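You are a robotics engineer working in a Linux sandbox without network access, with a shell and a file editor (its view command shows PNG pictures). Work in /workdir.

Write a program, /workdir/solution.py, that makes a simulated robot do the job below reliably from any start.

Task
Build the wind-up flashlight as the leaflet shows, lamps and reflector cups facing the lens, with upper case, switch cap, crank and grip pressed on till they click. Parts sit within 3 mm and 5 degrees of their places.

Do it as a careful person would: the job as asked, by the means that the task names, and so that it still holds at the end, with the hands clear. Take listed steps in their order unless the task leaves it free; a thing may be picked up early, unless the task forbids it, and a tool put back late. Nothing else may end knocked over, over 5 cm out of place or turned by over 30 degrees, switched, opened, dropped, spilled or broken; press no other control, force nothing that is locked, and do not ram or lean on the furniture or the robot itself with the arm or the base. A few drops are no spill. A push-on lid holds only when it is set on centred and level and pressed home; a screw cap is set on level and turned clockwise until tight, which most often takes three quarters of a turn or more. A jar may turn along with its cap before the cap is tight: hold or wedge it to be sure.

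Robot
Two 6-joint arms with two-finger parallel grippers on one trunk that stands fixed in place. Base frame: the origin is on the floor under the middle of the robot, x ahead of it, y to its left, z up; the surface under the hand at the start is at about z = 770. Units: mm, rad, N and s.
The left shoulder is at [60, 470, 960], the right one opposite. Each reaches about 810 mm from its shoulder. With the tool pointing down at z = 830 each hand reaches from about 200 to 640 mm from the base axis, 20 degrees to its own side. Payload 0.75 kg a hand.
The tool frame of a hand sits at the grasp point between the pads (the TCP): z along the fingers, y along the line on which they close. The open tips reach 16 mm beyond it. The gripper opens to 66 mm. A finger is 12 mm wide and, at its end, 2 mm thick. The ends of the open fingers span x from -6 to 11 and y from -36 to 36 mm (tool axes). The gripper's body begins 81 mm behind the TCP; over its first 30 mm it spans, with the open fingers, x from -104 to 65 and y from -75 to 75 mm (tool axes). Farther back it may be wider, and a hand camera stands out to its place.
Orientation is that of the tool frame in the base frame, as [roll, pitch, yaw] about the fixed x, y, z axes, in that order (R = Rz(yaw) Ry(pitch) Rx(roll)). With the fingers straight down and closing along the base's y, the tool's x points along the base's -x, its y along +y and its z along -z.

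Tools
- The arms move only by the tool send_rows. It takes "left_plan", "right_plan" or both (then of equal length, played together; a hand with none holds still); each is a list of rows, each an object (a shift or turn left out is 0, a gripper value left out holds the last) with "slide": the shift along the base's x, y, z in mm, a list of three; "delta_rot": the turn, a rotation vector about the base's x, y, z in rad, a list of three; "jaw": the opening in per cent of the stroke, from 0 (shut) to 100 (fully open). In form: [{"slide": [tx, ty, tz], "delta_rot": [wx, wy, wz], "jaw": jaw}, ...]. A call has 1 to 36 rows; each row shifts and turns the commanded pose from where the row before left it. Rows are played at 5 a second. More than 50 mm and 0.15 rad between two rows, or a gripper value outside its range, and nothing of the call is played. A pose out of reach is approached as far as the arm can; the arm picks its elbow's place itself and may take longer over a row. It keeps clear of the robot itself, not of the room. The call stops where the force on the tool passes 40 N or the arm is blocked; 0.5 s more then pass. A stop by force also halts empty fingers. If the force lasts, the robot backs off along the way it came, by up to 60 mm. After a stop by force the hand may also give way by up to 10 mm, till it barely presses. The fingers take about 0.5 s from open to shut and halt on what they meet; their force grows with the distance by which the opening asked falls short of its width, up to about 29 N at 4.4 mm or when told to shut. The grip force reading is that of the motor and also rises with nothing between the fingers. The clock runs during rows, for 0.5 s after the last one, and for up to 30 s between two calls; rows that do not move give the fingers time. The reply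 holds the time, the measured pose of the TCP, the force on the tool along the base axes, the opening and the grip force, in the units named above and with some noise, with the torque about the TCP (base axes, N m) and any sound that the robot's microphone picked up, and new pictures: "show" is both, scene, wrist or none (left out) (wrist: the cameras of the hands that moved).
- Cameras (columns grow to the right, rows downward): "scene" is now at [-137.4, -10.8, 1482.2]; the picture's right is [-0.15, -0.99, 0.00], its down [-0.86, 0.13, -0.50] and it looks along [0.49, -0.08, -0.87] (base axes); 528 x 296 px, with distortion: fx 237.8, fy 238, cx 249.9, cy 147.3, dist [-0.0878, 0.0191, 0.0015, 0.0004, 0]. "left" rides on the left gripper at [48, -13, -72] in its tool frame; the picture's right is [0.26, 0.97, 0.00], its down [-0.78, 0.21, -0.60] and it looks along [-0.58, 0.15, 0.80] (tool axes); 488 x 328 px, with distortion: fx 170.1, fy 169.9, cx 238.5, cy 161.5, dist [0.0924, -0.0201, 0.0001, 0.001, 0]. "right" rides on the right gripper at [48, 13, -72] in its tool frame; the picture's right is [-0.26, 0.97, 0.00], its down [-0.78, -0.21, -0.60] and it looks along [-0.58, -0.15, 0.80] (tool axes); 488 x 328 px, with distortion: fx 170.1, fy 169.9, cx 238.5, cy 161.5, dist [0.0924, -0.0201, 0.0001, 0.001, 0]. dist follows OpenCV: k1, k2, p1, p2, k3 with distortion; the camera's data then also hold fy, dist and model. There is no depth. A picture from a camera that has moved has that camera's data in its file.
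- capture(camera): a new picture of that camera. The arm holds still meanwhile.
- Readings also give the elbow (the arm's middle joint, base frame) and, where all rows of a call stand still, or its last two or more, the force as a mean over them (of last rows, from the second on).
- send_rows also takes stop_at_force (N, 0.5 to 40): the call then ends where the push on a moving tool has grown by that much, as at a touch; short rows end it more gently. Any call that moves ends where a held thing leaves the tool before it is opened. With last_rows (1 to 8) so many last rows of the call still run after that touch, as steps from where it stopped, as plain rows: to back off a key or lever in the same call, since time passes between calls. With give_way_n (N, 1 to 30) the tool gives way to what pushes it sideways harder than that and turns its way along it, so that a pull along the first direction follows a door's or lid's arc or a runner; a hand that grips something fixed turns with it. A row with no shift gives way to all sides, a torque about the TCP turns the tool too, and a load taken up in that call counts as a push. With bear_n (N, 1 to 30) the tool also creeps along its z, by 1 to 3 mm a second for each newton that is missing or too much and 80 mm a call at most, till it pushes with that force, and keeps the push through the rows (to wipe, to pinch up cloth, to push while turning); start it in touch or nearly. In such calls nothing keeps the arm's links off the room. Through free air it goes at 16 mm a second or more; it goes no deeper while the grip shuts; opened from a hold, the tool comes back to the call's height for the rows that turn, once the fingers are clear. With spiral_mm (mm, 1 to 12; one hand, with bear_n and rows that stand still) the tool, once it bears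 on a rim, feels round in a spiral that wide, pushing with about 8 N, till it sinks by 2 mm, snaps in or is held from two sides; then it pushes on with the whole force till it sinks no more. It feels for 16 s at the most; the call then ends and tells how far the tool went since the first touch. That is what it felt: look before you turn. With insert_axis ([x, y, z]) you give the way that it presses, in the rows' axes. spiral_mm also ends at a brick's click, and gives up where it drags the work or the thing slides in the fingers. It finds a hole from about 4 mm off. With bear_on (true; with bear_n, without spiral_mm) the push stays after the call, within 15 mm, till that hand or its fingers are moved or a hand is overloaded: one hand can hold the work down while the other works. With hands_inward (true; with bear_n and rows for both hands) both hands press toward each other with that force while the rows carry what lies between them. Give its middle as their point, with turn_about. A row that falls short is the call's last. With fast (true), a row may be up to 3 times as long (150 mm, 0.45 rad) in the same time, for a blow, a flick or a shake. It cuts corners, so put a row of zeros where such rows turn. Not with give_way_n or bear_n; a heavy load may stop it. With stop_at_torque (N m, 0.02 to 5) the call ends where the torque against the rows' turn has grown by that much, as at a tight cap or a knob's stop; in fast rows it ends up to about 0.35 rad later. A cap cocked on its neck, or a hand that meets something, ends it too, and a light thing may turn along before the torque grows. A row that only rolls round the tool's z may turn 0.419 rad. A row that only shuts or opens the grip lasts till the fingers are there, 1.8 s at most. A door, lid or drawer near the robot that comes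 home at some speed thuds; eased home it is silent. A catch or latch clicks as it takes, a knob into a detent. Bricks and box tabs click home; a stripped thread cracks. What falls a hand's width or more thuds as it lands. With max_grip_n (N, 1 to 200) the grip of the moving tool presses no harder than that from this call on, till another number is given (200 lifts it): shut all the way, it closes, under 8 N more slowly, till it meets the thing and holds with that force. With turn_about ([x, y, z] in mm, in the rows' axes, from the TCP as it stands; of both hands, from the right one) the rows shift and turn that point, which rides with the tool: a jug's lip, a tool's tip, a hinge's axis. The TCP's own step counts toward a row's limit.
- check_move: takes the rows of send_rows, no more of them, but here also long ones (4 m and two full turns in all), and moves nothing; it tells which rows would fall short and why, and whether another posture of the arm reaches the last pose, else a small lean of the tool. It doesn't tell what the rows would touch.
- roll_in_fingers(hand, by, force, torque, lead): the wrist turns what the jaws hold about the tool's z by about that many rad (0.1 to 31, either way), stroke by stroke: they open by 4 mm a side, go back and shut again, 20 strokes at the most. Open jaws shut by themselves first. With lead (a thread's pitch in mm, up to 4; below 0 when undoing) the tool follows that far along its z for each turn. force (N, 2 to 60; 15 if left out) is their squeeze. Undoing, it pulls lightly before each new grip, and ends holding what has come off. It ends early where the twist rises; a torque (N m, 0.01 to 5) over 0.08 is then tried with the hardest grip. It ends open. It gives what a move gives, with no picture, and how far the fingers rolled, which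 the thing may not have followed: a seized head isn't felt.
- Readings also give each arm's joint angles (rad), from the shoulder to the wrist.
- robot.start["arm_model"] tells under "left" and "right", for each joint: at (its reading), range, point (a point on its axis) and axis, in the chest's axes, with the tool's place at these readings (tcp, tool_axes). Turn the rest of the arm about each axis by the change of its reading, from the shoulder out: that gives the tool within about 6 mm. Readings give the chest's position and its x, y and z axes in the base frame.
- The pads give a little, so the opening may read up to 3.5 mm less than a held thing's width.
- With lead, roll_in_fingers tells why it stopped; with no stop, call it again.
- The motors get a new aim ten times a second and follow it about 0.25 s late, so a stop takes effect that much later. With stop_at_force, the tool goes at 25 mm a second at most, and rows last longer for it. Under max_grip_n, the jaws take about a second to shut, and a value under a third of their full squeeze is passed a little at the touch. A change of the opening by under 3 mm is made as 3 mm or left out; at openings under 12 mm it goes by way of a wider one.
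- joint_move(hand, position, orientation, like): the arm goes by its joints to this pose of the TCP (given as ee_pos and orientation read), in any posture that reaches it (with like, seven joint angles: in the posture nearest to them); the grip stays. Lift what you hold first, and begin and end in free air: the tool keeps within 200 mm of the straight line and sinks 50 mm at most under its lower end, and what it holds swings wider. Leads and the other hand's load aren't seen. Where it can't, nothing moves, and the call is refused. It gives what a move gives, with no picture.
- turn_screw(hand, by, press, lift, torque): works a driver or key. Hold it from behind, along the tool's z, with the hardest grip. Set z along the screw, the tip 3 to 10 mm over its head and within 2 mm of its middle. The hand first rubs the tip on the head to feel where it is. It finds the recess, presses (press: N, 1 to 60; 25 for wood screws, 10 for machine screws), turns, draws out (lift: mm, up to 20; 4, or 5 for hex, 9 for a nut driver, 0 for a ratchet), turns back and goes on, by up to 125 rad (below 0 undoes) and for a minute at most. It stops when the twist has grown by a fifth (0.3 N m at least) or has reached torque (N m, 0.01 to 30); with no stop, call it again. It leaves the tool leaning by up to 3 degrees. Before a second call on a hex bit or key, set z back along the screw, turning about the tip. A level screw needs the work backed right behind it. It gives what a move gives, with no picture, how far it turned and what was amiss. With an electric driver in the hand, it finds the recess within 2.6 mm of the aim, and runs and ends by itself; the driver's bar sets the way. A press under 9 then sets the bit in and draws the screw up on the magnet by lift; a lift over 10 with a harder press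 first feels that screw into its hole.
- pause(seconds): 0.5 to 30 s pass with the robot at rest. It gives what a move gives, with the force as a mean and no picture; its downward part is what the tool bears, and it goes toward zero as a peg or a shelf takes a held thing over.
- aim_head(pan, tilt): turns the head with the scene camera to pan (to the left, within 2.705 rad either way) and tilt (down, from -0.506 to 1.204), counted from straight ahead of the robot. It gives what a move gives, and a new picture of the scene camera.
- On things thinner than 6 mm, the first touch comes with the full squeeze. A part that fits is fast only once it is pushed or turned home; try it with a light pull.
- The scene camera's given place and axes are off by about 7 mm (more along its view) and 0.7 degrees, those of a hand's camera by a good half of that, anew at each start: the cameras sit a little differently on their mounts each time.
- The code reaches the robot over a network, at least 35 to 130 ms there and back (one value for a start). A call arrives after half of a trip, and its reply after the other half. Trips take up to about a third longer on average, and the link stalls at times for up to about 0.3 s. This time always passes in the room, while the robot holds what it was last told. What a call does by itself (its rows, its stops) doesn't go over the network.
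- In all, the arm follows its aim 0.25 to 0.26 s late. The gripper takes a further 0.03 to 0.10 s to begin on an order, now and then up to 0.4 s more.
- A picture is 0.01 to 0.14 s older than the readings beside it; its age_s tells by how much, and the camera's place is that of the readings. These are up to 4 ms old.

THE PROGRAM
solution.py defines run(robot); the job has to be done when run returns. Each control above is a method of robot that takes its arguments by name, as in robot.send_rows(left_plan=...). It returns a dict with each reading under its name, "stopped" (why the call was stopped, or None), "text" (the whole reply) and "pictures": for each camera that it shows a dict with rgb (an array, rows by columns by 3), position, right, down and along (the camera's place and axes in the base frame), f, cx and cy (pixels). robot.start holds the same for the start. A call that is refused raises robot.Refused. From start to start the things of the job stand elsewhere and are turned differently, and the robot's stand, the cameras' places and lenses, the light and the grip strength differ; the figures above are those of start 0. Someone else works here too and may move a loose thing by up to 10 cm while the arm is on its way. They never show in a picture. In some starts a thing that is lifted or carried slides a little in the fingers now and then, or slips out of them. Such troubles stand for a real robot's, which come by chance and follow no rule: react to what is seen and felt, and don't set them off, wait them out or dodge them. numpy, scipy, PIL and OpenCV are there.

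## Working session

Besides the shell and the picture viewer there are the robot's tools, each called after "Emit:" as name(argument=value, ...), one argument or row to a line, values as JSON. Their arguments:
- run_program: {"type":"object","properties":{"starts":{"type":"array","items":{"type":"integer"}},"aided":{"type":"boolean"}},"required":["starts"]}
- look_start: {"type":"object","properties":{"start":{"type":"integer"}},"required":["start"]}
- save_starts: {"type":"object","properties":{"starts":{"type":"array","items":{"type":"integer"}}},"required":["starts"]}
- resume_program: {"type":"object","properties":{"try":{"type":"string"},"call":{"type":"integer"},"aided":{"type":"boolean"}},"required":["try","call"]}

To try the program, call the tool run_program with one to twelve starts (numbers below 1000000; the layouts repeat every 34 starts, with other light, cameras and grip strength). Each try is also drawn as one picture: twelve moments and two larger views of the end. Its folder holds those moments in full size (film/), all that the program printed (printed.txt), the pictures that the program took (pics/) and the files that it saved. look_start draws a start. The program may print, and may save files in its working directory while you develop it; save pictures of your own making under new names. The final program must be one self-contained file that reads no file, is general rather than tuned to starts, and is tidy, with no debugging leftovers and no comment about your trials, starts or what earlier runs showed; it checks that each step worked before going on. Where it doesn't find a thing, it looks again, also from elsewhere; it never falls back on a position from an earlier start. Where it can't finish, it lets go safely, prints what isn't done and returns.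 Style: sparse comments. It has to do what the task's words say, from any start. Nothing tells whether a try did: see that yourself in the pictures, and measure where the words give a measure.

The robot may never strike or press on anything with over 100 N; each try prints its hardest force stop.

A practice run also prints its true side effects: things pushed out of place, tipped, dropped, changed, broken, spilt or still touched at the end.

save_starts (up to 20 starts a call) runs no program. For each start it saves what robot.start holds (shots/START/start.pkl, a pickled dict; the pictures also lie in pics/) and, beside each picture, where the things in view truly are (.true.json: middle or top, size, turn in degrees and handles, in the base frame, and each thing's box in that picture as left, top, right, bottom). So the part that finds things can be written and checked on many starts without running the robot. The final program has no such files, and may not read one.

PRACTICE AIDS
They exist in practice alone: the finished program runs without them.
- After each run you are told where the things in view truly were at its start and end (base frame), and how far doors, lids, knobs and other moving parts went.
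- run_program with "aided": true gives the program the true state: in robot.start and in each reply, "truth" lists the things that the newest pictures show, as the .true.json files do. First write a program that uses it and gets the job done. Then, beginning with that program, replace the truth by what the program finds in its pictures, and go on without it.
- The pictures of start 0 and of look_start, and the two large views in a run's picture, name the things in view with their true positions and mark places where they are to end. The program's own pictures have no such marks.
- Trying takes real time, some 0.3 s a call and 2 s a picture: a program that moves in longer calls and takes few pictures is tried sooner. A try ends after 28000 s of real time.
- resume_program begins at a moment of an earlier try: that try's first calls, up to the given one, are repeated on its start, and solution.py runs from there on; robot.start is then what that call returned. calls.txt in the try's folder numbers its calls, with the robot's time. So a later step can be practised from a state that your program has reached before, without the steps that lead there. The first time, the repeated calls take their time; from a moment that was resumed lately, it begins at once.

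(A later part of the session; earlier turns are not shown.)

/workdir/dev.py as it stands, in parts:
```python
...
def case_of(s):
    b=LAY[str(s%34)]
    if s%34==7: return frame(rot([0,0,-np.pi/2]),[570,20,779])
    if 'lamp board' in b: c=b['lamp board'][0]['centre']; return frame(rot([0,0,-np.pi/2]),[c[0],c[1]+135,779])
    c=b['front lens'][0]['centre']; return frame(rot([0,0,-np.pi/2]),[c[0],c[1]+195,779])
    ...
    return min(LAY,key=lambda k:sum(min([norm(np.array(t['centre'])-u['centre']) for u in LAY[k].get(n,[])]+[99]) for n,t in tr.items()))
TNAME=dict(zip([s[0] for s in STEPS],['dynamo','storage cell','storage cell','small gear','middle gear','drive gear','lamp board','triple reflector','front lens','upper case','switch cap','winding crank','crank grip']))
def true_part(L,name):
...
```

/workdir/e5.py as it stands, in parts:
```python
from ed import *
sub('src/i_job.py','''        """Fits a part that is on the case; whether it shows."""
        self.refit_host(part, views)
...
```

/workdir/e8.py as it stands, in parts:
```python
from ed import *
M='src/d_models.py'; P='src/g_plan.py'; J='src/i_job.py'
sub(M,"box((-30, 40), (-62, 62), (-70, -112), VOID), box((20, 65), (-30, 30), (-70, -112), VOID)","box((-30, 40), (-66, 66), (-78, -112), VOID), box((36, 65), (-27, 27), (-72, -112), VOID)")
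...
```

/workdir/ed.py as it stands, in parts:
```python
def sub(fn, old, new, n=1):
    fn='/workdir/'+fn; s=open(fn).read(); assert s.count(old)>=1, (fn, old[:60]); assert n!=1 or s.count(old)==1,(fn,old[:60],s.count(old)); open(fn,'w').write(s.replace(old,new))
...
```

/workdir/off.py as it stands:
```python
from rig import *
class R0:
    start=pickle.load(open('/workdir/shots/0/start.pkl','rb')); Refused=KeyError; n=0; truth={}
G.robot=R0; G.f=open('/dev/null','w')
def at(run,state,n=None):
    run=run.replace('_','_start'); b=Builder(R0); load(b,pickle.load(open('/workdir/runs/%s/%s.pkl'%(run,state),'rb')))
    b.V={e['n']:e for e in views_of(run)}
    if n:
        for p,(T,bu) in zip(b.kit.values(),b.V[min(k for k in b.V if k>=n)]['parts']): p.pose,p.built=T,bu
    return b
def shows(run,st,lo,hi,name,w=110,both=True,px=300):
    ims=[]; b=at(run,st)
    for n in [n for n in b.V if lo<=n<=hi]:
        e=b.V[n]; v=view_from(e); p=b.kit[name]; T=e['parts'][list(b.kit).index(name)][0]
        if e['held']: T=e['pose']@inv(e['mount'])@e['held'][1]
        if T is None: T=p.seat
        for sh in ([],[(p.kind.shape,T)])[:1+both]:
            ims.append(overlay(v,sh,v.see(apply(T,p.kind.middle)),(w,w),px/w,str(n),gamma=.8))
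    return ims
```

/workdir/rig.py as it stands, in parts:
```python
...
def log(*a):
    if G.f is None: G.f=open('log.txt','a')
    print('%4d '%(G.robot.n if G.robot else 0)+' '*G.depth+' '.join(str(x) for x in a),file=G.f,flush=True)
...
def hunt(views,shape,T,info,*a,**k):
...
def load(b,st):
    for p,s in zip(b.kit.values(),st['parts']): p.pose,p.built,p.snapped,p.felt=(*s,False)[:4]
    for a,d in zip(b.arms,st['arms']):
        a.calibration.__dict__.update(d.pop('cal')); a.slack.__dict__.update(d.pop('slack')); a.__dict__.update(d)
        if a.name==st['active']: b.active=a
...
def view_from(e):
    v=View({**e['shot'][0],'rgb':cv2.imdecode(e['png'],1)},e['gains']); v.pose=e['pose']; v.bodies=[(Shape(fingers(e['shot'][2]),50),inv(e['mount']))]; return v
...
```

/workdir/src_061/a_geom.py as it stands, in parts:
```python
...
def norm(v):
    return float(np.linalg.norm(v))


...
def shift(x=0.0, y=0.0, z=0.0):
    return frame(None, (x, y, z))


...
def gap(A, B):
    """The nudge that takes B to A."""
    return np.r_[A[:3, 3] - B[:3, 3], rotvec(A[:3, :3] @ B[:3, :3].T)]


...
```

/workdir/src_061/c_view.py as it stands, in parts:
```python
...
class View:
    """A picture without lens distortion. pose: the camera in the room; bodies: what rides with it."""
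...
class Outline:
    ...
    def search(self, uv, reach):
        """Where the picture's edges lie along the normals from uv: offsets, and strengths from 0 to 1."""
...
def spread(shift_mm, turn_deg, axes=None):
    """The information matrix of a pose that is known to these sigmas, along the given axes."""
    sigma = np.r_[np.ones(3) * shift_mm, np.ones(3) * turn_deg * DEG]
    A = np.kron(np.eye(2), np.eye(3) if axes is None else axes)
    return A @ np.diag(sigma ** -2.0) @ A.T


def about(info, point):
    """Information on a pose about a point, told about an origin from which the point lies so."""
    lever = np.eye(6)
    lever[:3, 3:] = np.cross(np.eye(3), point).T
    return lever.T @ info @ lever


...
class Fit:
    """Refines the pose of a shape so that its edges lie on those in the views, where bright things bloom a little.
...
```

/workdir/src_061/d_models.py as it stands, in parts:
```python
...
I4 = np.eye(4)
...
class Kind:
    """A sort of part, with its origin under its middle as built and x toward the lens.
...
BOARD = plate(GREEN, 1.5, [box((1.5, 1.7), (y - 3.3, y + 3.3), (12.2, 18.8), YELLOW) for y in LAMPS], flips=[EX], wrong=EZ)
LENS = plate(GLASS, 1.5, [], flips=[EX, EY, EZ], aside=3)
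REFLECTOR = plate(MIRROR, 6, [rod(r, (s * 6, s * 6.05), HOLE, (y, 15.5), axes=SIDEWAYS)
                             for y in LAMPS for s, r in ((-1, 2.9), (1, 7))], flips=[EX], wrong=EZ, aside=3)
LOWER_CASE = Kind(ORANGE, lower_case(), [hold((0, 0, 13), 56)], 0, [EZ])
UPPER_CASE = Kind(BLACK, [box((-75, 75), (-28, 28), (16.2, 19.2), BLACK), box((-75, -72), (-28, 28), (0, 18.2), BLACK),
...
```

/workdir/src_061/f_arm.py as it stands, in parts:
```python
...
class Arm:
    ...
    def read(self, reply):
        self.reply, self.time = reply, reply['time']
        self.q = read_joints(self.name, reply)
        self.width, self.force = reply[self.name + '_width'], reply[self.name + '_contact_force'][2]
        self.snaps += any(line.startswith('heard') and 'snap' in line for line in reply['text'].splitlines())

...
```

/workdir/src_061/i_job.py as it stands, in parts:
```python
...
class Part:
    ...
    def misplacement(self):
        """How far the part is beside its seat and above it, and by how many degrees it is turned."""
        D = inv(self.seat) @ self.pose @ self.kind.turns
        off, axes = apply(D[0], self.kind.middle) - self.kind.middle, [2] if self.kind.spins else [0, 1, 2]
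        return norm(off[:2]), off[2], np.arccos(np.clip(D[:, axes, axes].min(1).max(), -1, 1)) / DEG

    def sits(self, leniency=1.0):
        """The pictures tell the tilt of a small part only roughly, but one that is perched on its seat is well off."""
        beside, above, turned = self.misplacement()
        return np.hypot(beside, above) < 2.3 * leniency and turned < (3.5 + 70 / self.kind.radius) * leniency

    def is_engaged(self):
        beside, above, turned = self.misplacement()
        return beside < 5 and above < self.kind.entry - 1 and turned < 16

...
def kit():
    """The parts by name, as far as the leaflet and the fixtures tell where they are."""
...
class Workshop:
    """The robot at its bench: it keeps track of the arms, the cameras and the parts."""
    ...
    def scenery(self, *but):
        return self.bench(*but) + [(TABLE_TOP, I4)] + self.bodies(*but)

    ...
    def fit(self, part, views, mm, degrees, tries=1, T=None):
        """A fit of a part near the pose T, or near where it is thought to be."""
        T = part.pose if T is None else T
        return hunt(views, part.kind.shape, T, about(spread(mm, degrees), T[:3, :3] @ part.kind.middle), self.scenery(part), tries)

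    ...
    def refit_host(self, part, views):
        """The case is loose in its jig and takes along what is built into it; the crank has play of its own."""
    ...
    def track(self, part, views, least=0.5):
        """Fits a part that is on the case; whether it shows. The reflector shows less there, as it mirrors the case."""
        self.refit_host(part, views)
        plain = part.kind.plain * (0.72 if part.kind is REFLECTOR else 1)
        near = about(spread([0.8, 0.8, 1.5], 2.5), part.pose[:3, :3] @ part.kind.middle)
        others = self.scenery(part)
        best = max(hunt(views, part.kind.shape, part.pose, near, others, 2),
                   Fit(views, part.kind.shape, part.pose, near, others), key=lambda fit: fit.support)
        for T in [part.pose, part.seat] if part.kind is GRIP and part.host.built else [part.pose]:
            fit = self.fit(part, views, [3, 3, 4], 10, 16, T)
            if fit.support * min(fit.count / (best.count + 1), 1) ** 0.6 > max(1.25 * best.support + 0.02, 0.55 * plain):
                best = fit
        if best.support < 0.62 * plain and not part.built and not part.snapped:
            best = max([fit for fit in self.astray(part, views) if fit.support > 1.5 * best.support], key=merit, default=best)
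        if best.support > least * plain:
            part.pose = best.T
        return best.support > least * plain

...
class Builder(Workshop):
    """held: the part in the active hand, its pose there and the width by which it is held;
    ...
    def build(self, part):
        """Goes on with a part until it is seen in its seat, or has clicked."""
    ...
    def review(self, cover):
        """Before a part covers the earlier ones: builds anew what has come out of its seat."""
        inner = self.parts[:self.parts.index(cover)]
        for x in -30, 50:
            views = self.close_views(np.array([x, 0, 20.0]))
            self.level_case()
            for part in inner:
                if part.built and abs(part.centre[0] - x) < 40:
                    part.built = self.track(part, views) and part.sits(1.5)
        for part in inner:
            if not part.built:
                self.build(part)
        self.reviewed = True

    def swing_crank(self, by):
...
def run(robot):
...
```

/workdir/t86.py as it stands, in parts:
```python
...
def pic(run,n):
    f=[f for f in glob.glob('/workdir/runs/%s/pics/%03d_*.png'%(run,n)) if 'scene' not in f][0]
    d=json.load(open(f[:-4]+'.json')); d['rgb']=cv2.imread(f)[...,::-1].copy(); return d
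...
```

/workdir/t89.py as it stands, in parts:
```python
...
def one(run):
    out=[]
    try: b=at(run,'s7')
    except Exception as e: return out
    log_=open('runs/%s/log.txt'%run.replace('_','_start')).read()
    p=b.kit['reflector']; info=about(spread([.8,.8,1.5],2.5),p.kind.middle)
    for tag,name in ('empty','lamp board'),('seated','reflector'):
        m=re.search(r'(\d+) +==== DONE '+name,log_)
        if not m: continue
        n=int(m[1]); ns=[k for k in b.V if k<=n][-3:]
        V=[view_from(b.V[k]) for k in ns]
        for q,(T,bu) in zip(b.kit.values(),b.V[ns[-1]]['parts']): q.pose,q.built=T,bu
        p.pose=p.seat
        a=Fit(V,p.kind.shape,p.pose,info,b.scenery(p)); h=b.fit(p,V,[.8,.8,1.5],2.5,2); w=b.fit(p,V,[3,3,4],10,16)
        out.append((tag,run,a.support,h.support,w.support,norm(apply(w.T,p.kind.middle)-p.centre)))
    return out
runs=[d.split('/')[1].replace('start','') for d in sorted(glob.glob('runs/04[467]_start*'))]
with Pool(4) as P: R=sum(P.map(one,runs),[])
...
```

```bash
cd /workdir; cat src/g_plan.py; cat endpics.py revpics.py
```

```text
# ---------------------------------------------------------------- room to move

def ground(X):
    on_mat = (X[..., 0] > MAT_X[0]) & (X[..., 0] < MAT_X[1]) & (X[..., 1] > MAT_Y[0]) & (X[..., 1] < MAT_Y[1])
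    return np.where(on_mat, 0.0, -MAT_THICK)


def corners_of(piece):
    if 'corners' in piece:
        return piece['corners']
    a = np.arange(24) * np.pi / 12
    ring = np.c_[np.cos(a), np.sin(a), 0 * a] * piece['radius']
    return np.vstack([ring + EZ * piece['half'], ring - EZ * piece['half']]) @ piece['axes'].T + piece['centre']


class Terrain:
    """The height of whatever stands on the bench, as seen from above, widened by several margins."""
    CORNER, SIZE, MARGINS = np.array([-560, -360]), (1120, 660), np.array([0, 1, 2, 3, 5, 8, 13, 20])

    def __init__(self, bodies):
        y, x = np.mgrid[:self.SIZE[1], :self.SIZE[0]] + self.CORNER[::-1, None, None]
        leaflet = np.where(x < 130, 80 + np.clip(x + 100, 0, 200) / 25, 150)
        height = np.float32(np.maximum((y - leaflet) / 0.7, 0) - MAT_THICK)
        for X in (apply(T, corners_of(piece)) for shape, T in bodies + KEEP_OUT for piece in shape.pieces):
            low = np.clip(np.floor(X[:, :2].min(0)).astype(int) - self.CORNER, 0, None)
            patch = height[low[1]:low[1] + int(np.ptp(X[:, 1])) + 2, low[0]:low[0] + int(np.ptp(X[:, 0])) + 2]
            cells = np.dstack(np.mgrid[:patch.shape[0], :patch.shape[1]][::-1]) + low + self.CORNER
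            hull = cv2.convexHull(X[:, :2].astype(np.float32))[:, 0]
            inward = (np.roll(hull, -1, 0) - hull) @ [[0, 1], [-1, 0]]
            covered = (cells @ inward.T >= (hull * inward).sum(1)).all(-1)
            patch[covered] = np.maximum(patch[covered], X[:, 2].max())
        kernels = [cv2.getStructuringElement(cv2.MORPH_ELLIPSE if r < 10 else cv2.MORPH_RECT, (2 * r + 1,) * 2)
                   for r in self.MARGINS]
        self.heights = np.stack([cv2.dilate(height, kernel) for kernel in kernels], -1)

    def at(self, X):
        i = np.clip(np.rint(X[..., :2] - self.CORNER), 0, np.subtract(self.SIZE, 1)).astype(int)
        return self.heights[i[..., 1], i[..., 0]]

    def clearance(self, poses, points):
        """For each pose, the least distance of the points from the terrain; below 0 inside it."""
        result = []
        for T in np.array_split(poses.astype(np.float32), len(poses) // 300 + 1):
            X = points.astype(np.float32) @ T[:, :3, :3].transpose(0, 2, 1) + T[:, None, :3, 3]
            result.append(np.minimum((X[..., 2:] - self.at(X)).min(1), self.MARGINS + 0.5).max(1))
        return np.concatenate(result)

    def crowding(self, poses, width, graze=0):
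        """A cost for how near the fingers and the gripper come to anything; graze: how much overlap is put up with."""
        tips, body = self.clearance(poses, finger_points(width)) + graze, self.clearance(poses, BODY) + 1.5 * graze
        cost = (np.maximum(3 - tips, 0) / 1.5) ** 2 + (np.maximum(18 - body, 0) / 8) ** 2
        return np.where((tips > 0.4) & (body > 6), cost, np.inf)

    def lift(self, T, points):
        """How far a pose must rise to pass well over everything, parts that were moved unseen too."""
        X = apply(T, points)
        return max(0.0, (np.maximum(self.at(X)[:, -1], 28) + 16 - X[:, 2]).max())

    def free_spots(self, radius, count=9):
        """Places on the mat with the most room round them, well apart."""
        y, x = np.mgrid[:self.SIZE[1], :self.SIZE[0]] + self.CORNER[::-1, None, None]
        on_mat = cv2.distanceTransform((ground(np.dstack([x, y])) == 0).astype(np.uint8), cv2.DIST_L2, 3)
        room = np.minimum(cv2.distanceTransform((self.heights[..., 0] < 0.1).astype(np.uint8), cv2.DIST_L2, 3), on_mat + 15)
        spots = []
        while len(spots) < count and room.max() > radius:
            j, i = np.unravel_index(room.argmax(), room.shape)
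            spots.append(self.CORNER + (i, j))
            cv2.circle(room, (int(i), int(j)), 55, 0, -1)
        return spots


def deck_room(poses):
    """How far the hand, taken as a few balls, is from the robot's own deck, for tool poses in the base frame."""
    balls = np.array([[0, 45, -87, 52], [0, -45, -87, 52], [-130, 0, -94, 10],
                      [62, 0, -96, 20], [0, 0, -187, 60], [3, 0, -30, 71]])
    out, up = (poses[..., k, :3] @ balls[:, :3].T + poses[..., k, 3:] - edge for k, edge in ((0, 160), (2, 827)))
    return (np.hypot(np.maximum(out, 0), np.maximum(up, 0)) - balls[:, 3]).min(-1)


def strain(arm, poses):
    """A cost for tool poses: lean, stretch, nearness to the deck and to the joints' limits; infinite out of reach."""
    q, far = arm.calibration.rough_joints(poses)
    lean = np.arccos(np.clip(-poses[..., 2, 2], -1, 1))
    spare = np.minimum(q - LOWEST, HIGHEST - q).min(-1)
    cost = (lean / 0.65) ** 2 + 0.4 * q[..., 3] ** 2 + 0.03 * q[..., 5] ** 2
    cost += (np.maximum(far - 530, 0) / 40) ** 2 + (np.maximum(far - 570, 0) / 9) ** 2
    cost += (np.maximum(0.6 - q[..., 4], 0) / 0.25) ** 2 + (np.maximum(0.25 - spare, 0) / 0.15) ** 2
    room = deck_room(forward(arm.side, q))
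    cost += (np.maximum(25 - room, 0) / 7) ** 2 + (np.maximum(0.07 - spare, 0) / 0.015) ** 2
    return np.where((far < 598) & (far > 220) & (room > 8) & (spare > 0.01) & (q[..., 4] > 0.22) & (lean < 1.2), cost, np.inf)


def tool_turns(leans):
    """Tool orientations with every heading, leaning all ways by the given degrees."""
    around = np.arange(24) * np.pi / 12
    tilts = [np.eye(3)] + [rot(lean * DEG * np.array([np.cos(a), np.sin(a), 0])) for lean in leans for a in around[::2]]
    return np.array([frame(tilt @ rot(EZ * a) @ DOWN) for tilt in tilts for a in around])


LOOKOUTS = tool_turns((12, 24, 36, 48))


def cheapest(poses, cost, extra, batch=60):
    """The pose of least cost, where the dear extra cost is reckoned only as far as needed."""
    order = np.argsort(cost)
    best, total = None, np.inf
    for k in range(0, len(order), batch):
        some = order[k:k + batch]
        if cost[some[0]] >= total:
            break
        sums = cost[some] + extra(poses[some])
        if sums.min() < total:
            best, total = poses[some[sums.argmin()]], sums.min()
    return best, total


def lookout(arm, terrain, target, distance, wish, spare=20.0):
    """A tool pose from which the open hand's camera sees the target from about the wished direction."""
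    poses, costs = [], []
    for aside in 16, 4, -8:
        ray = arm.mount[:3, :3] @ rot(EX * aside * DEG) @ EZ
        ray = unit(ray * [1, 0, 1] - arm.mount[1, 3] / distance * EY)
        for far in 1, 1.2:
            T = LOOKOUTS.copy()
            T[:, :3, 3] = target - T[:, :3, :3] @ (arm.mount[:3, 3] + distance * far * ray)
            off = np.arccos(np.clip(-T[:, :3, :3] @ ray @ unit(wish), -1, 1))
            way = np.abs(arm.calibration.rough_joints(T)[0] - arm.q).max(1)
            poses.append(T)
            costs.append(0.5 * strain(arm, T) + (off / 0.3) ** 2 + 0.2 * way + 4 * (far - 1))
    points = np.vstack([finger_points(66)[::9], BODY])
    lower = shift(z=15 - spare)
    return cheapest(np.vstack(poses), np.concatenate(costs),
                    lambda T: np.where(terrain.clearance(lower @ T, points) > 14, 0, np.inf))


# ---------------------------------------------------------------- planning grasps

PICK_PLAY, TIGHT_PLAY, SEAT_PLAY, REGRASP = 6.0, 3.5, 2.5, 3.0
FIRM_WIDTH = 10.0  # a narrower pinch cannot press a part home


class Stop:
    """A place for a part, with what it costs each arm to hold it there by each grasp.

    options: pairs of a pose that will do and its cost; play: how far the fingers open there."""

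    def __init__(self, arms, kind, options, play):
        self.kind, self.play, self.checked = kind, play, False
        self.places = np.vstack([T @ kind.turns for T, _ in options])
        extra = np.repeat([cost for _, cost in options], len(kind.turns))
        z, y = (self.places[:, 2, :3] @ kind.grasps[:, :3, k].T for k in (2, 1))
        self.turn, self.grasp = np.nonzero((z < -0.36) & (np.abs(y) < 0.4))
        poses = self.poses()
        corners = np.array([[65, 0, -72], [-111, 0, -98], [5.3, 0, 16], [-4.4, 0, 16]])
        low = poses[:, 2, :3] @ corners.T + poses[:, 2, 3:] - ground(poses[:, None, :3, 3])
        cost = (poses[:, 2, 1] / 0.15) ** 2 + extra[self.turn] + np.where((low > [0, 0, 0.4, 0.4]).all(1), 0, np.inf)
        self.costs = np.array([strain(arm, poses) + cost for arm in arms])
        self.keep(np.isfinite(self.costs).any(0))

    def poses(self):
        return self.places[self.turn] @ self.kind.grasps[self.grasp]

    def keep(self, mask):
        self.turn, self.grasp, self.costs = self.turn[mask], self.grasp[mask], self.costs[:, mask]
        self.least = np.full((len(self.costs), len(self.kind.grasps)), np.inf)
        for least, cost in zip(self.least, self.costs):
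            np.minimum.at(least, self.grasp, cost)

    def check(self, terrain, graze=0):
        poses, widths = self.poses(), self.kind.widths[self.grasp]
        for width in set(widths):
            self.costs[:, widths == width] += terrain.crowding(poses[widths == width], min(width + self.play, 66), graze)
        self.keep(np.isfinite(self.costs).any(0))
        self.checked = True

    def best(self, arm, grasp):
        """The part's pose, of all that look alike, in which this arm best holds it by this grasp."""
        return self.places[self.turn[np.where(self.grasp == grasp, self.costs[arm], np.inf).argmin()]]


def steady(kind, T):
    """Whether a part will not tip over, and a large one is the right way up."""
    X = apply(T, kind.shape.points)
    footing = min(cv2.minAreaRect(X[:, :2].astype(np.float32))[1])
    return footing > 0.3 * np.ptp(X[:, 2]) and (T[2, 2] > 0.9 or kind.radius < 50)


def resting_places(kind, terrain):
    """Poses in which a part can be put down on the mat, with their costs."""
    places = []
    for spot in terrain.free_spots(np.sort(kind.size)[1] / 2 + 14):
        for up in kind.ups:
            for R in headings(kind, up, np.pi / 6):
                T = set_down(kind, R, spot)
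                X = apply(T, kind.shape.points[::5])
                if ground(X).min() == 0 and terrain.at(X)[:, 5].max() < 0.1 and steady(kind, T):
                    places.append((T, 0.5 * (kind.spins and abs(up[2]) < 0.9)))
    return places


def seats(part):
    """Where to let a part go, with the costs: one that does not click may slide down the last bit by itself."""
    return [(part.seat, 0)] + [(shift(z=0.55 * part.kind.entry) @ part.seat, 1.5)] * (not part.kind.clicks)


def best_place(arm, kind, H, options, terrain, width):
    """The best of the poses on offer for a part that sits at H in the hand, or None."""
    poses = np.vstack([T @ kind.turns for T, _ in options]) @ inv(H)
    cost = strain(arm, poses) + (poses[:, 2, 1] / 0.15) ** 2 + np.repeat([extra for _, extra in options], len(kind.turns))
    cost += 0.3 * np.abs(arm.calibration.rough_joints(poses)[0] - arm.q).max(1)
    tool = cheapest(poses, cost, lambda T: terrain.crowding(T, width))[0]
    return None if tool is None else tool @ H


def route(stops, terrain, grasp_costs):
    """The cheapest chain of moves from the first stop to the second: its cost and its first move."""
    while True:
        least = np.array([s.least for s in stops]).reshape(len(stops), -1)
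        flat = grasp_costs.ravel()
        total, chains = np.where(np.arange(len(stops)) == 0, 0, np.inf), [[] for _ in stops]
        for _ in range(4):
            holding = total[:, None] + least + flat
            source = holding.argmin(0)
            placed = holding.min(0) + least + REGRASP
            before = list(chains)
            for k in np.flatnonzero(placed.min(1) < total - 1e-6):
                g = placed[k].argmin()
                total[k], chains[k] = placed[k, g], before[source[g]] + [(g, k)]
        fresh = [stops[k] for _, k in chains[1] if not stops[k].checked]
        if not fresh:
            break
        for stop in fresh:
            stop.check(terrain)
    if not chains[1]:
        return np.inf, None
    g, k = chains[1][0]
    arm, grasp = divmod(g, stops[0].least.shape[1])
    return total[1] - REGRASP, (arm, grasp, stops[0].best(arm, grasp), stops[k].best(arm, grasp), k == 1)


def plan(arms, part, goals, terrain, graze):
    """The next move of a part to one of goals, or None: arm, grasp, its pose now and after, and whether that is the goal."""
    stops = [Stop(arms, part.kind, [(part.pose, 0)], TIGHT_PLAY if graze else PICK_PLAY),
             Stop(arms, part.kind, goals, SEAT_PLAY)]
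    if part.kind.clicks:
        stops[1].keep(part.kind.widths[stops[1].grasp] > FIRM_WIDTH)
    stops[0].check(terrain, graze)
    stops[1].check(terrain)
    costs = part.kind.costs + part.dislike
    cost, move = route(stops, terrain, costs)
    if cost > REGRASP + 1.5:
        stops += [Stop(arms, part.kind, [place], PICK_PLAY) for place in resting_places(part.kind, terrain)]
        move = route(stops, terrain, costs)[1]
    return move


def plan_stroke(arms, part, motions, terrain):
    """An arm, a grasp and the part's pose, of all that look alike, by which it can be led through some motions."""
    stop = Stop(arms, part.kind, [(part.pose, 0)], PICK_PLAY)
    stop.check(terrain)
    costs = stop.costs + [strain(arm, motions[:, None] @ stop.poses()).max(0) for arm in arms]
    costs += (part.kind.costs + part.dislike)[:, stop.grasp]
    if not np.isfinite(costs).any():
        raise Trouble(f'there is no room to take the {part.name}')
    k, i = np.unravel_index(costs.argmin(), costs.shape)
    return k, stop.grasp[i], stop.places[stop.turn[i]]
import sys,glob,cv2,numpy as np,re
ims=[]
for d in sorted(glob.glob('/workdir/runs/%s_start*'%sys.argv[1])):
    fs=sorted([f for f in glob.glob(d+'/pics/*.png') if 'scene' not in f],key=lambda f:int(re.findall(r'(\d+)_',f)[-1]))
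    for f in fs[-3:-1] if len(sys.argv)<3 else fs[-1:]:
        im=cv2.imread(f)[::-1,::-1]; h,w=im.shape[:2]
        im=cv2.resize(im[h//2-75:h//2+110,w//2-115:w//2+125],None,fx=1.3,fy=1.3,interpolation=cv2.INTER_CUBIC)
        im=np.uint8(255*(im/255.)**.75); cv2.putText(im,d.split('start')[-1],(3,14),0,.5,(0,255,255),1); ims.append(im)
c=4; ims+=[ims[0]*0]*(-len(ims)%c)
cv2.imwrite('/workdir/v/a.png',np.vstack([np.hstack(ims[k:k+c]) for k in range(0,len(ims),c)]))
import sys,glob,cv2,numpy as np,re,os
ims=[]
for d in sorted(glob.glob('/workdir/runs/%s_start*'%sys.argv[1])):
    fs=sorted([f for f in glob.glob(d+'/pics/*.png') if 'scene' not in f],key=lambda f:int(os.path.basename(f).split('_')[0]))
    good=[]
    for f in fs:
        im=cv2.imread(f)[::-1,::-1]; h,w=im.shape[:2]; c=im[h//2-75:h//2+110,w//2-115:w//2+125]
        H,S,V=cv2.split(cv2.cvtColor(c,cv2.COLOR_BGR2HSV))
        red=(((H<4)|(H>175))&(S>130)&(V>70)).sum(); org=((H>8)&(H<18)&(S>130)).sum(); gr=((H>45)&(H<80)&(S>70)).sum()
        if red>450 and org>3500 and gr>120: good.append((f,c))
    for f,c in good[-2:]:
        im=cv2.resize(c,None,fx=1.3,fy=1.3,interpolation=cv2.INTER_CUBIC)
        im=np.uint8(255*(im/255.)**.85); cv2.putText(im,d.split('start')[-1]+' '+os.path.basename(f)[:4],(3,14),0,.5,(0,255,255),1); ims.append(im)
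c=4; ims+=[ims[0]*0]*(-len(ims)%c)
cv2.imwrite('/workdir/v/a.png',np.vstack([np.hstack(ims[k:k+c]) for k in range(0,len(ims),c)]))
```

```bash
cd /workdir; python revpics.py 061; cp v/a.png v/rev.png; python endpics.py 061; cp v/a.png v/end.png
```

```text
(no output)
```

View /workdir/v/rev.png

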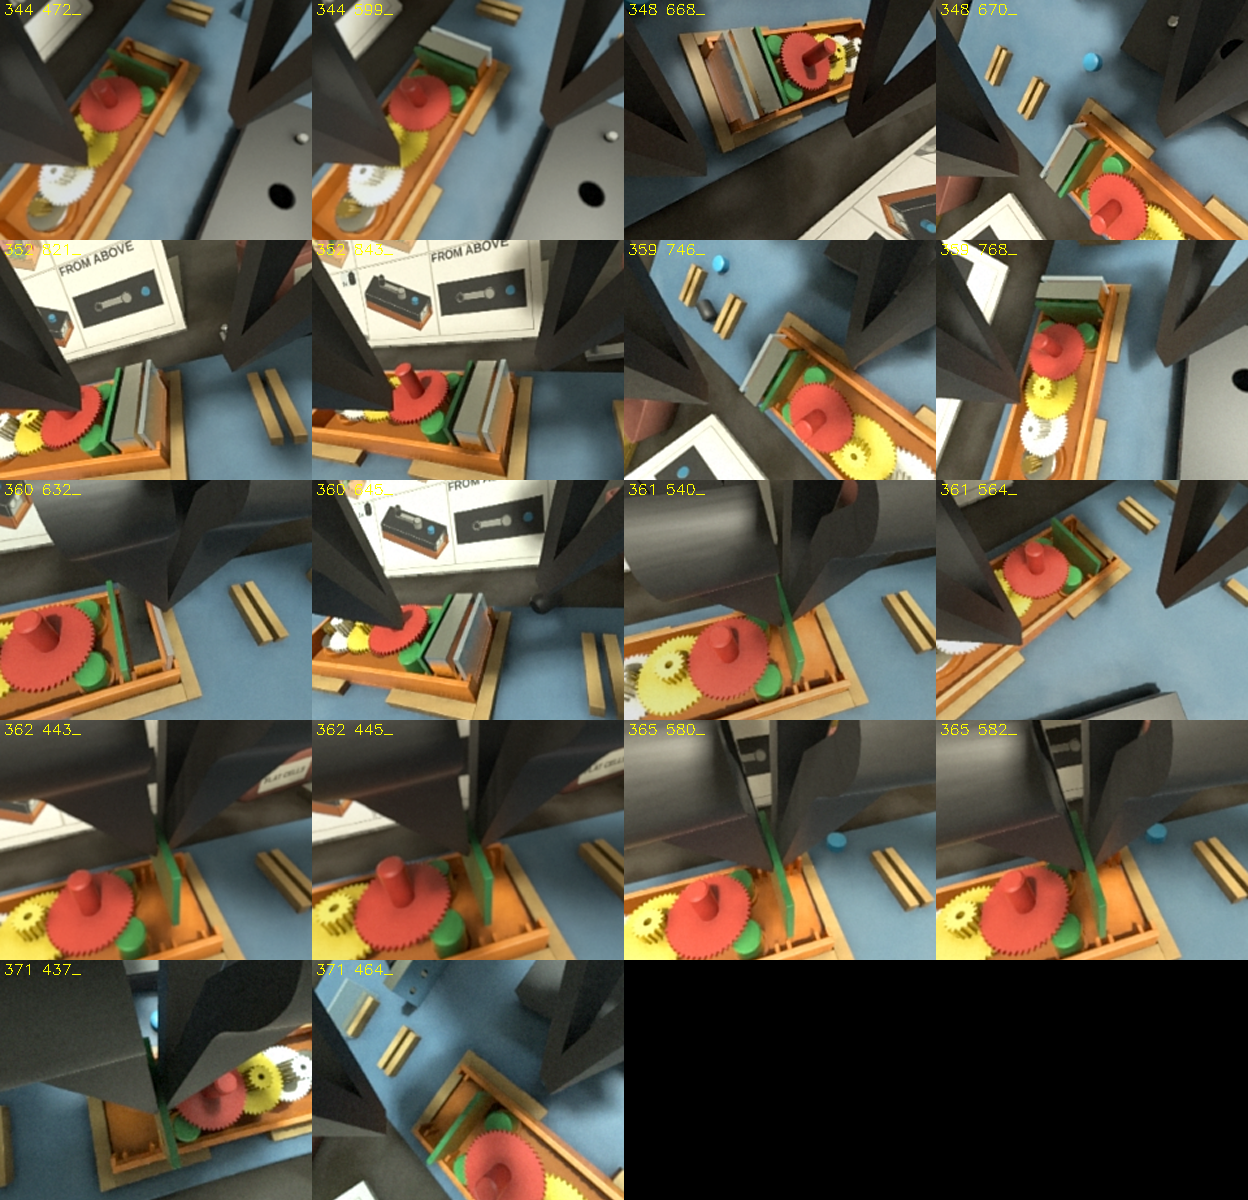

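View /workdir/v/end.png

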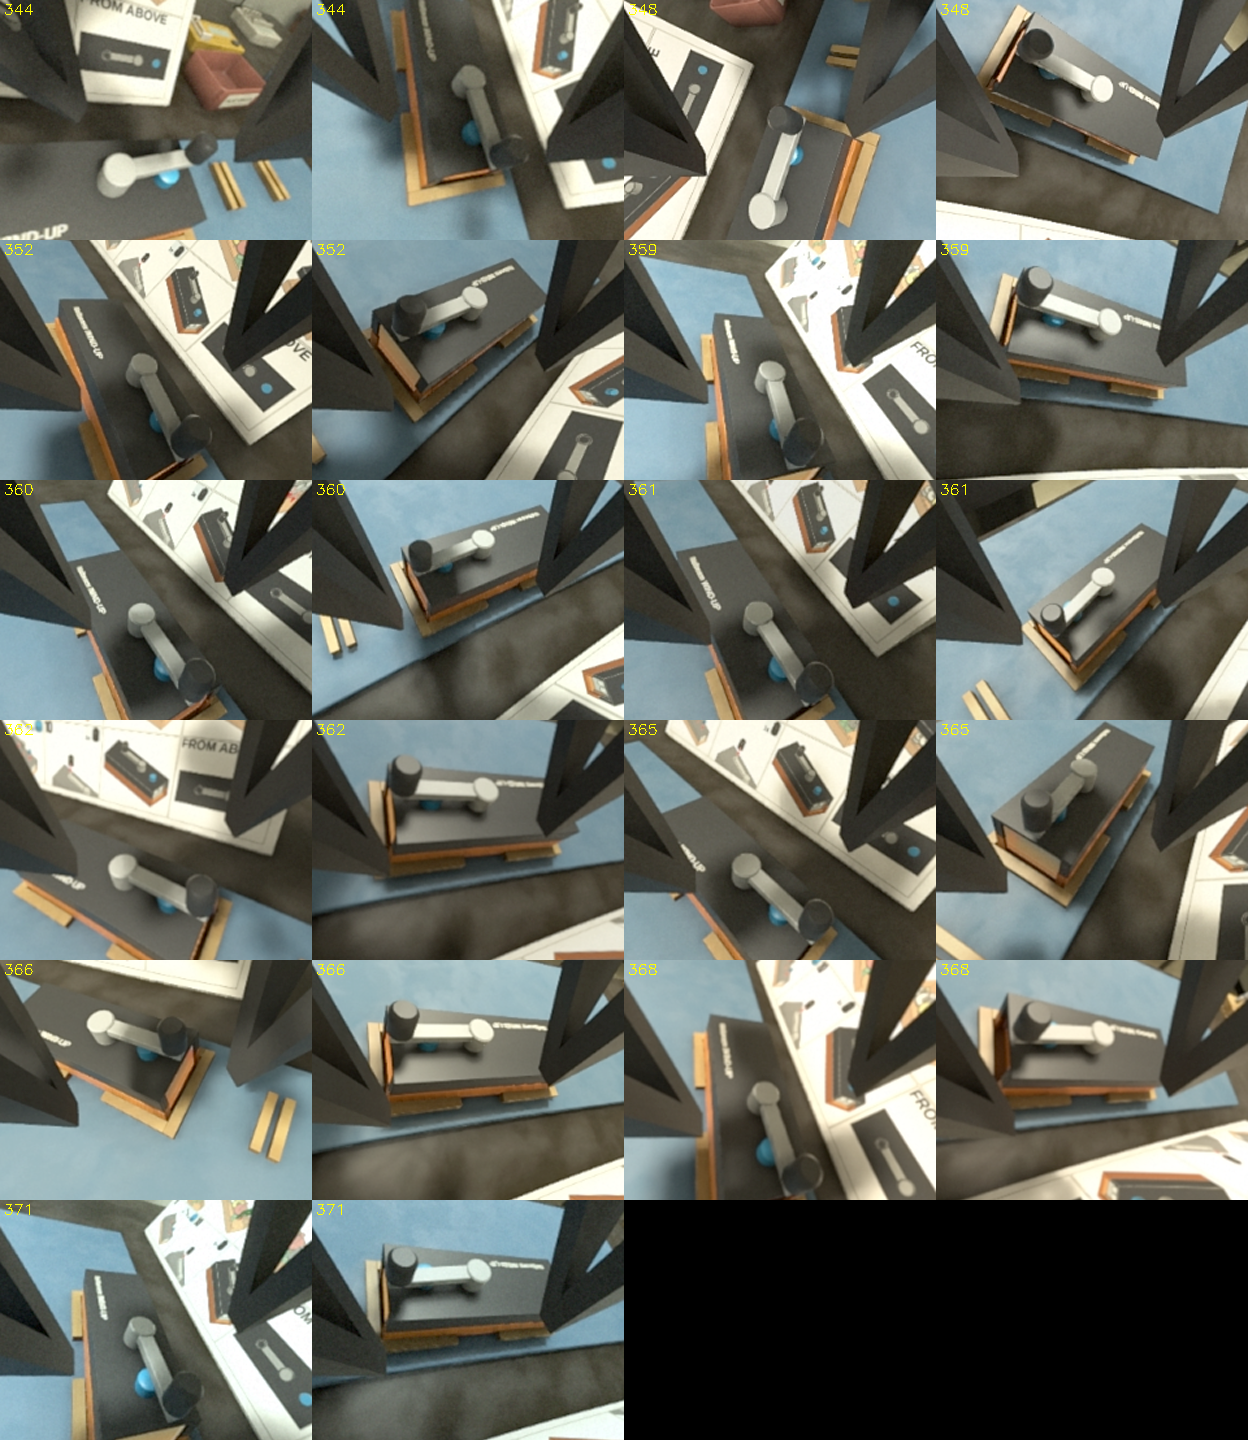

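```bash
cd /workdir; cat > e11.py <<'EOF'
from ed import *
sub('src/i_job.py', """                    part.built = self.track(part, views) and part.sits(1.5)
        for part in inner:
            if not part.built:
                self.build(part)
        self.reviewed = True
""", """                    part.built = self.track(part, views) and part.sits(1.5)
        self.reviewed = True
        for part in inner:
            if not part.built:
                self.build(part)
""")
sub('src/i_job.py', """        others = self.scenery(part)
        best = max(hunt(views, part.kind.shape, part.pose, near, others, 2),
                   Fit(views, part.kind.shape, part.pose, near, others), key=lambda fit: fit.support)
""", """        shape, others = part.kind.shape, self.scenery(part)
        fits = [hunt(views, shape, part.pose, near, others, 2), Fit(views, shape, part.pose, near, others)]
        if part.kind in PLATES and part.is_engaged():
            seat = min(part.seat @ part.kind.turns, key=lambda T: norm(gap(T, part.pose)[3:]))
            fits += [Fit(views, shape, shift(x, 0, z) @ seat, near, others, (2, 1.5, 1.5)) for x in (-1.5, 0, 1.5) for z in (0, 1.5, 3)]
        best = max(fits, key=lambda fit: fit.support)
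""")
sub('src/d_models.py', """LOWER_CASE = Kind(ORANGE""", """PLATES = BOARD, REFLECTOR, LENS  # side by side, so that a fit is easily drawn to a neighbour's edges
LOWER_CASE = Kind(ORANGE""")
EOF
python e11.py; sh mk.sh /tmp/x.py; grep -n "import" rig.py | head; ls runs | tail -50 | tr '\n' ' '; grep -n "def gap" -A8 src/a_geom.py; grep -n "def views_of" -A14 rig.py;  grep -n "def view_from" -A14 rig.py
```

```text
unused ['run'] []
long [1877]
1:import os; os.environ['OMP_NUM_THREADS']='1'; os.environ['OPENBLAS_NUM_THREADS']='1'
2:import dev, functools, traceback, resource
3:from dev import *
050_start214 050_start218 051_start176 052_start219 052_start222 052_start227 052_start231 052_start237 052_start240 052_start244 052_start248 052_start252 052_start267 053_start272 053_start273 053_start275 053_start277 053_start279 053_start283 053_start285 053_start288 053_start302 053_start304 054_start304 055_start304 056_start304 057_start304 058_start304 059_start273 060_start307 060_start311 060_start315 060_start320 060_start323 060_start326 060_start330 060_start333 060_start336 060_start338 061_start344 061_start348 061_start352 061_start359 061_start360 061_start361 061_start362 061_start365 061_start366 061_start368 061_start371 59:def gap(A, B):
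60-    """The nudge that takes B to A."""
61-    return np.r_[A[:3, 3] - B[:3, 3], rotvec(A[:3, :3] @ B[:3, :3].T)]
62-
63-
64-def align(a, b):
65-    """The shortest rotation that takes direction a to b."""
66-    a, b = unit(a), unit(b)
67-    axis = np.cross(a, b)
160:def views_of(run):
161-    f=open('/workdir/runs/%s/views.pkl'%run,'rb'); out=[]
162-    while True:
163-        try: out.append(pickle.load(f))
164-        except EOFError: return out
165-def view_from(e):
166-    v=View({**e['shot'][0],'rgb':cv2.imdecode(e['png'],1)},e['gains']); v.pose=e['pose']; v.bodies=[(Shape(fingers(e['shot'][2]),50),inv(e['mount']))]; return v
167-def cold(robot,L,n,on_case=None,upto=None):
168-    """Goes on from a moment of a try that has no saved state; the first n parts count as built."""
169-    G.robot=Count(robot); G.L=L
170-    G.robot.start=G.robot.send_rows(left_plan=[{}],right_plan=[{}],show='both')
171-    b=Builder(G.robot)
172-    try:
173-        for p in b.parts[:n]: p.pose=p.seat; p.built=True; p.snapped=p.kind.clicks
174-        if on_case: b.parts[n].pose=b.parts[n].seat
165:def view_from(e):
166-    v=View({**e['shot'][0],'rgb':cv2.imdecode(e['png'],1)},e['gains']); v.pose=e['pose']; v.bodies=[(Shape(fingers(e['shot'][2]),50),inv(e['mount']))]; return v
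167-def cold(robot,L,n,on_case=None,upto=None):
168-    """Goes on from a moment of a try that has no saved state; the first n parts count as built."""
169-    G.robot=Count(robot); G.L=L
170-    G.robot.start=G.robot.send_rows(left_plan=[{}],right_plan=[{}],show='both')
171-    b=Builder(G.robot)
172-    try:
173-        for p in b.parts[:n]: p.pose=p.seat; p.built=True; p.snapped=p.kind.clicks
174-        if on_case: b.parts[n].pose=b.parts[n].seat
175-        for a in b.arms: a.calibration.room=inv(case_of(L))
176-        for a in b.arms: b.park(a)
177-        b.take_stock(sum((b.calibrate(a) for a in b.arms),[]))
178-        if on_case: b.parts[n].pose=b.parts[n].seat
179-        for p in b.parts[n:upto]: b.build(p)
```

```bash
cd /workdir; cat > t93.py <<'EOF'
from off import *
import re,glob,sys
from multiprocessing import Pool
import dev
def one(run):
    out=[]
    try: b=at(run,'s7')
    except Exception as e: return out
    log_=open('runs/%s/log.txt'%run.replace('_','_start')).read()
    for name,prev in ('lamp board','drive gear'),('reflector','lamp board'),('lens','reflector'):
        p=b.kit[name]
        for tag,nm in ('empty',prev),('seated',name):
            m=re.search(r'(\d+) +==== DONE '+nm,log_)
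            if not m: continue
            n=int(m[1]); ns=[k for k in b.V if k<=n][-3:]
            V=[view_from(b.V[k]) for k in ns]
            for q,(T,bu) in zip(b.kit.values(),b.V[ns[-1]]['parts']): q.pose,q.built=T,bu
            p.pose=p.seat; p.built=True
            near=about(spread([.8,.8,1.5],2.5),p.kind.middle); sh=p.kind.shape
            b.refit_host(p,V); p.pose=p.seat; o=b.scenery(p)
            old=max(hunt(V,sh,p.pose,near,o,2),Fit(V,sh,p.pose,near,o),key=lambda f:f.support)
            new=max((Fit(V,sh,shift(x,0,z)@p.seat,near,o,(2,1.5,1.5)) for x in (-1.5,0,1.5) for z in (0,1.5,3)),key=lambda f:f.support)
            def mis(T):
                q=copy(p); q.pose=T; return q.misplacement()+(q.sits(),)
            ok=Workshop.track(b,p,V)
            out.append((name,tag,run,old.support,new.support,ok,*mis(old.T),*mis(new.T),*mis(p.pose)))
    return out
runs=[d.split('/')[1].replace('start','') for d in sorted(glob.glob('runs/04[467]_start*'))]
with Pool(2) as P: R=sum(P.map(one,runs),[])
pickle.dump(R,open('r93.pkl','wb'))
for name in 'lamp board','reflector','lens':
  for tag in 'empty','seated':
    a=np.array([r[3:] for r in R if r[0]==name and r[1]==tag],float); print(name,tag,len(a),'track ok',int(a[:,2].sum()),'sits old/new/final',a[:,[6,10,14]].sum(0),'ok&sits',int((a[:,2]*a[:,14]).sum()))
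    for k,n in (0,'old'),(1,'new'),(4,'old z'),(8,'new z'),(12,'final z'): print('  ',n,np.round(np.percentile(a[:,k],[0,10,50,90,100]),3))
EOF
time python t93.py
```

```text
lamp board empty 31 track ok 0 sits old/new/final [31. 22. 31.] ok&sits 0
   old [0.03 0.03 0.04 0.04 0.07]
   new [0.03 0.03 0.04 0.05 0.06]
   old z [-1.24 -0.45 -0.11  0.55  0.76]
   new z [-0.71 -0.46  1.    2.94  3.46]
   final z [-0. -0.  0.  0.  0.]
lamp board seated 31 track ok 31 sits old/new/final [31. 31. 31.] ok&sits 31
   old [0.09 0.14 0.17 0.19 0.2 ]
   new [0.09 0.15 0.17 0.2  0.2 ]
   old z [-0.21 -0.04  0.36  0.61  0.86]
   new z [-0.22  0.03  0.42  0.66  1.17]
   final z [-0.17  0.01  0.47  0.66  0.97]
reflector empty 31 track ok 0 sits old/new/final [28.  1. 31.] ok&sits 0
   old [0.02 0.03 0.04 0.05 0.05]
   new [0.03 0.04 0.04 0.06 0.06]
   old z [-2.13 -1.03  0.25  1.99  3.2 ]
   new z [0.09 1.5  2.92 3.58 3.71]
   final z [-0. -0.  0.  0.  0.]
reflector seated 31 track ok 31 sits old/new/final [31. 31. 31.] ok&sits 31
   old [0.16 0.19 0.21 0.26 0.27]
   new [0.16 0.19 0.21 0.25 0.27]
   old z [0.2  0.37 0.67 1.07 1.25]
   new z [0.2  0.44 0.87 1.13 1.42]
   final z [0.21 0.37 0.83 1.11 1.39]
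lens empty 31 track ok 0 sits old/new/final [24. 15. 31.] ok&sits 0
   old [0.03 0.05 0.06 0.07 0.14]
   new [0.05 0.06 0.07 0.08 0.09]
   old z [-2.27 -1.14 -0.15  2.15  2.86]
   new z [-1.47 -0.98  1.75  3.31  3.55]
   final z [-0. -0.  0.  0.  0.]
lens seated 31 track ok 31 sits old/new/final [31. 31. 31.] ok&sits 31
   old [0.24 0.27 0.33 0.4  0.42]
   new [0.23 0.28 0.33 0.4  0.42]
   old z [-0.06  0.06  0.31  0.49  0.8 ]
   new z [-0.01  0.14  0.39  0.6   0.8 ]
   final z [0.11 0.18 0.35 0.6  0.81]
real	2m19.557s
user	4m19.189s
sys	0m2.510s
```

```bash
cd /workdir; cat > t94.py <<'EOF'
from t86 import *
import sys
run='061_start368'
b=Builder(R0)
for ns,info in pickle.load(open('v368.pkl','rb')).items():
    V=[]
    for n,(T,g) in zip(ns,info):
        v=View(pic(run,n),g); v.pose=T; V.append(v)
    for start in (0,0,0),(0.6,0,2.5):
        b.kit['lower case'].pose=I4
        for p in b.parts[:9]: p.pose=p.seat; p.built=True
        s=''
        for name in 'lamp board','reflector','lens':
            p=b.kit[name]; p.pose=shift(*start)@p.seat
            ok=Workshop.track(b,p,V); s+=' | %s %s %s %s'%(name[:4],ok,f1(p.misplacement()),p.sits())
        print(ns,start,s)
EOF
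python t94.py; ls runs/061_start368/pics | awk -F_ '$1>872 && $1<1100' | sort -n | tr '\n' ' '
```

```text
(615, 617, 619) (0, 0, 0)  | lamp True 1.7,-1.5,0.5 True | refl True 1.0,0.0,1.9 True | lens True 1.2,-2.3,3.2 False
(615, 617, 619) (0.6, 0, 2.5)  | lamp True 1.7,-1.5,0.5 True | refl True 1.0,0.0,1.9 True | lens True 0.7,0.1,0.7 True
(697, 699, 702) (0, 0, 0)  | lamp True 0.5,4.0,0.9 False | refl True 0.3,3.0,1.2 False | lens True 0.0,0.2,0.4 True
(697, 699, 702) (0.6, 0, 2.5)  | lamp True 0.6,4.0,0.9 False | refl True 0.3,3.0,1.2 False | lens True 0.0,0.2,0.4 True
(704, 707, 710) (0, 0, 0)  | lamp True 0.3,0.6,0.8 True | refl True 1.3,0.6,0.7 True | lens True 0.3,0.2,0.7 True
(704, 707, 710) (0.6, 0, 2.5)  | lamp True 0.3,0.6,0.8 True | refl True 1.3,0.5,0.7 True | lens True 0.3,0.2,0.7 True
(733, 735, 738) (0, 0, 0)  | lamp True 1.0,-0.1,0.9 True | refl True 0.4,2.2,0.9 True | lens True 0.5,0.4,0.8 True
(733, 735, 738) (0.6, 0, 2.5)  | lamp True 1.0,0.2,1.2 True | refl True 0.4,2.2,0.9 True | lens True 0.8,0.2,0.5 True
(784, 786, 789) (0, 0, 0)  | lamp True 0.6,-0.1,0.8 True | refl True 0.9,0.2,1.0 True | lens True 0.0,0.2,0.6 True
(784, 786, 789) (0.6, 0, 2.5)  | lamp True 0.6,-0.1,0.8 True | refl True 0.9,0.2,1.0 True | lens True 0.2,0.5,0.8 True
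(812, 814, 817) (0, 0, 0)  | lamp True 0.5,0.0,0.4 True | refl True 0.2,0.3,0.5 True | lens True 0.4,0.4,1.1 True
(812, 814, 817) (0.6, 0, 2.5)  | lamp True 0.6,-0.2,0.6 True | refl True 0.2,0.3,0.5 True | lens True 0.4,0.4,1.1 True
(867, 869, 872) (0, 0, 0)  | lamp True 0.8,-0.1,1.0 True | refl True 0.8,0.3,0.9 True | lens True 0.2,0.3,0.7 True
(867, 869, 872) (0.6, 0, 2.5)  | lamp True 0.8,-0.2,0.9 True | refl True 0.8,0.3,0.9 True | lens True 0.2,0.3,0.7 True
(893, 895, 898) (0, 0, 0)  | lamp True 1.1,-0.2,0.5 True | refl True 0.4,0.3,0.5 True | lens True 0.1,0.2,0.5 True
(893, 895, 898) (0.6, 0, 2.5)  | lamp True 1.1,-0.2,0.5 True | refl True 0.4,0.3,0.5 True | lens True 0.3,0.4,1.5 True
875_right.json 875_right.png 877_right.json 877_right.png 893_right.json 893_right.png 895_right.json 895_right.png 898_right.json 898_right.png 901_right.json 901_right.png 903_right.json 903_right.png 919_right.json 919_right.png 921_right.json 921_right.png 923_right.json 923_right.png 942_right.json 942_right.png 944_right.json 944_right.png 973_right.json 973_right.png 975_right.json 975_right.png 978_right.json 978_right.png 981_left.json 981_left.png 984_left.json 984_left.png 986_left.json 986_left.png 988_left.json 988_left.png 990_left.json 990_left.png 992_left.json 992_left.png 994_left.json 994_left.png 996_left.json 996_left.png 998_left.json 998_left.png 1001_right.json 1001_right.png 1004_right.json 1004_right.png 1006_right.json 1006_right.png 1009_right.json 1009_right.png 1011_right.json 1011_right.png 1013_right.json 1013_right.png 1015_right.json 1015_right.png 1017_right.json 1017_right.png 1019_right.json 1019_right.png 1021_right.json 1021_right.png 1023_right.json 1023_right.png 1026_right.json 1026_right.png 1029_right.json 1029_right.png 1031_right.json 1031_right.png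 1034_right.json 1034_right.png 1036_right.json 1036_right.png 1038_right.json 1038_right.png 1040_right.json 1040_right.png 1042_right.json 1042_right.png 1044_right.json 1044_right.png 1047_right.json 1047_right.png 1049_right.json 1049_right.png 1051_right.json 1051_right.png 1054_right.json 1054_right.png 1056_right.json 1056_right.png 1059_right.json 1059_right.png 1062_right.json 1062_right.png 1066_left.json 1066_left.png 1068_left.json 1068_left.png 1070_left.json 1070_left.png 1072_left.json 1072_left.png 1074_left.json 1074_left.png 1076_left.json 1076_left.png 1078_left.json 1078_left.png 1080_left.json 1080_left.png 1082_left.json 1082_left.png 1085_right.json 1085_right.png 1087_right.json 1087_right.png 1089_right.json 1089_right.png 1091_right.json 1091_right.png 1093_right.json 1093_right.png 1095_right.json 1095_right.png 1098_right.json 1098_right.png 
```

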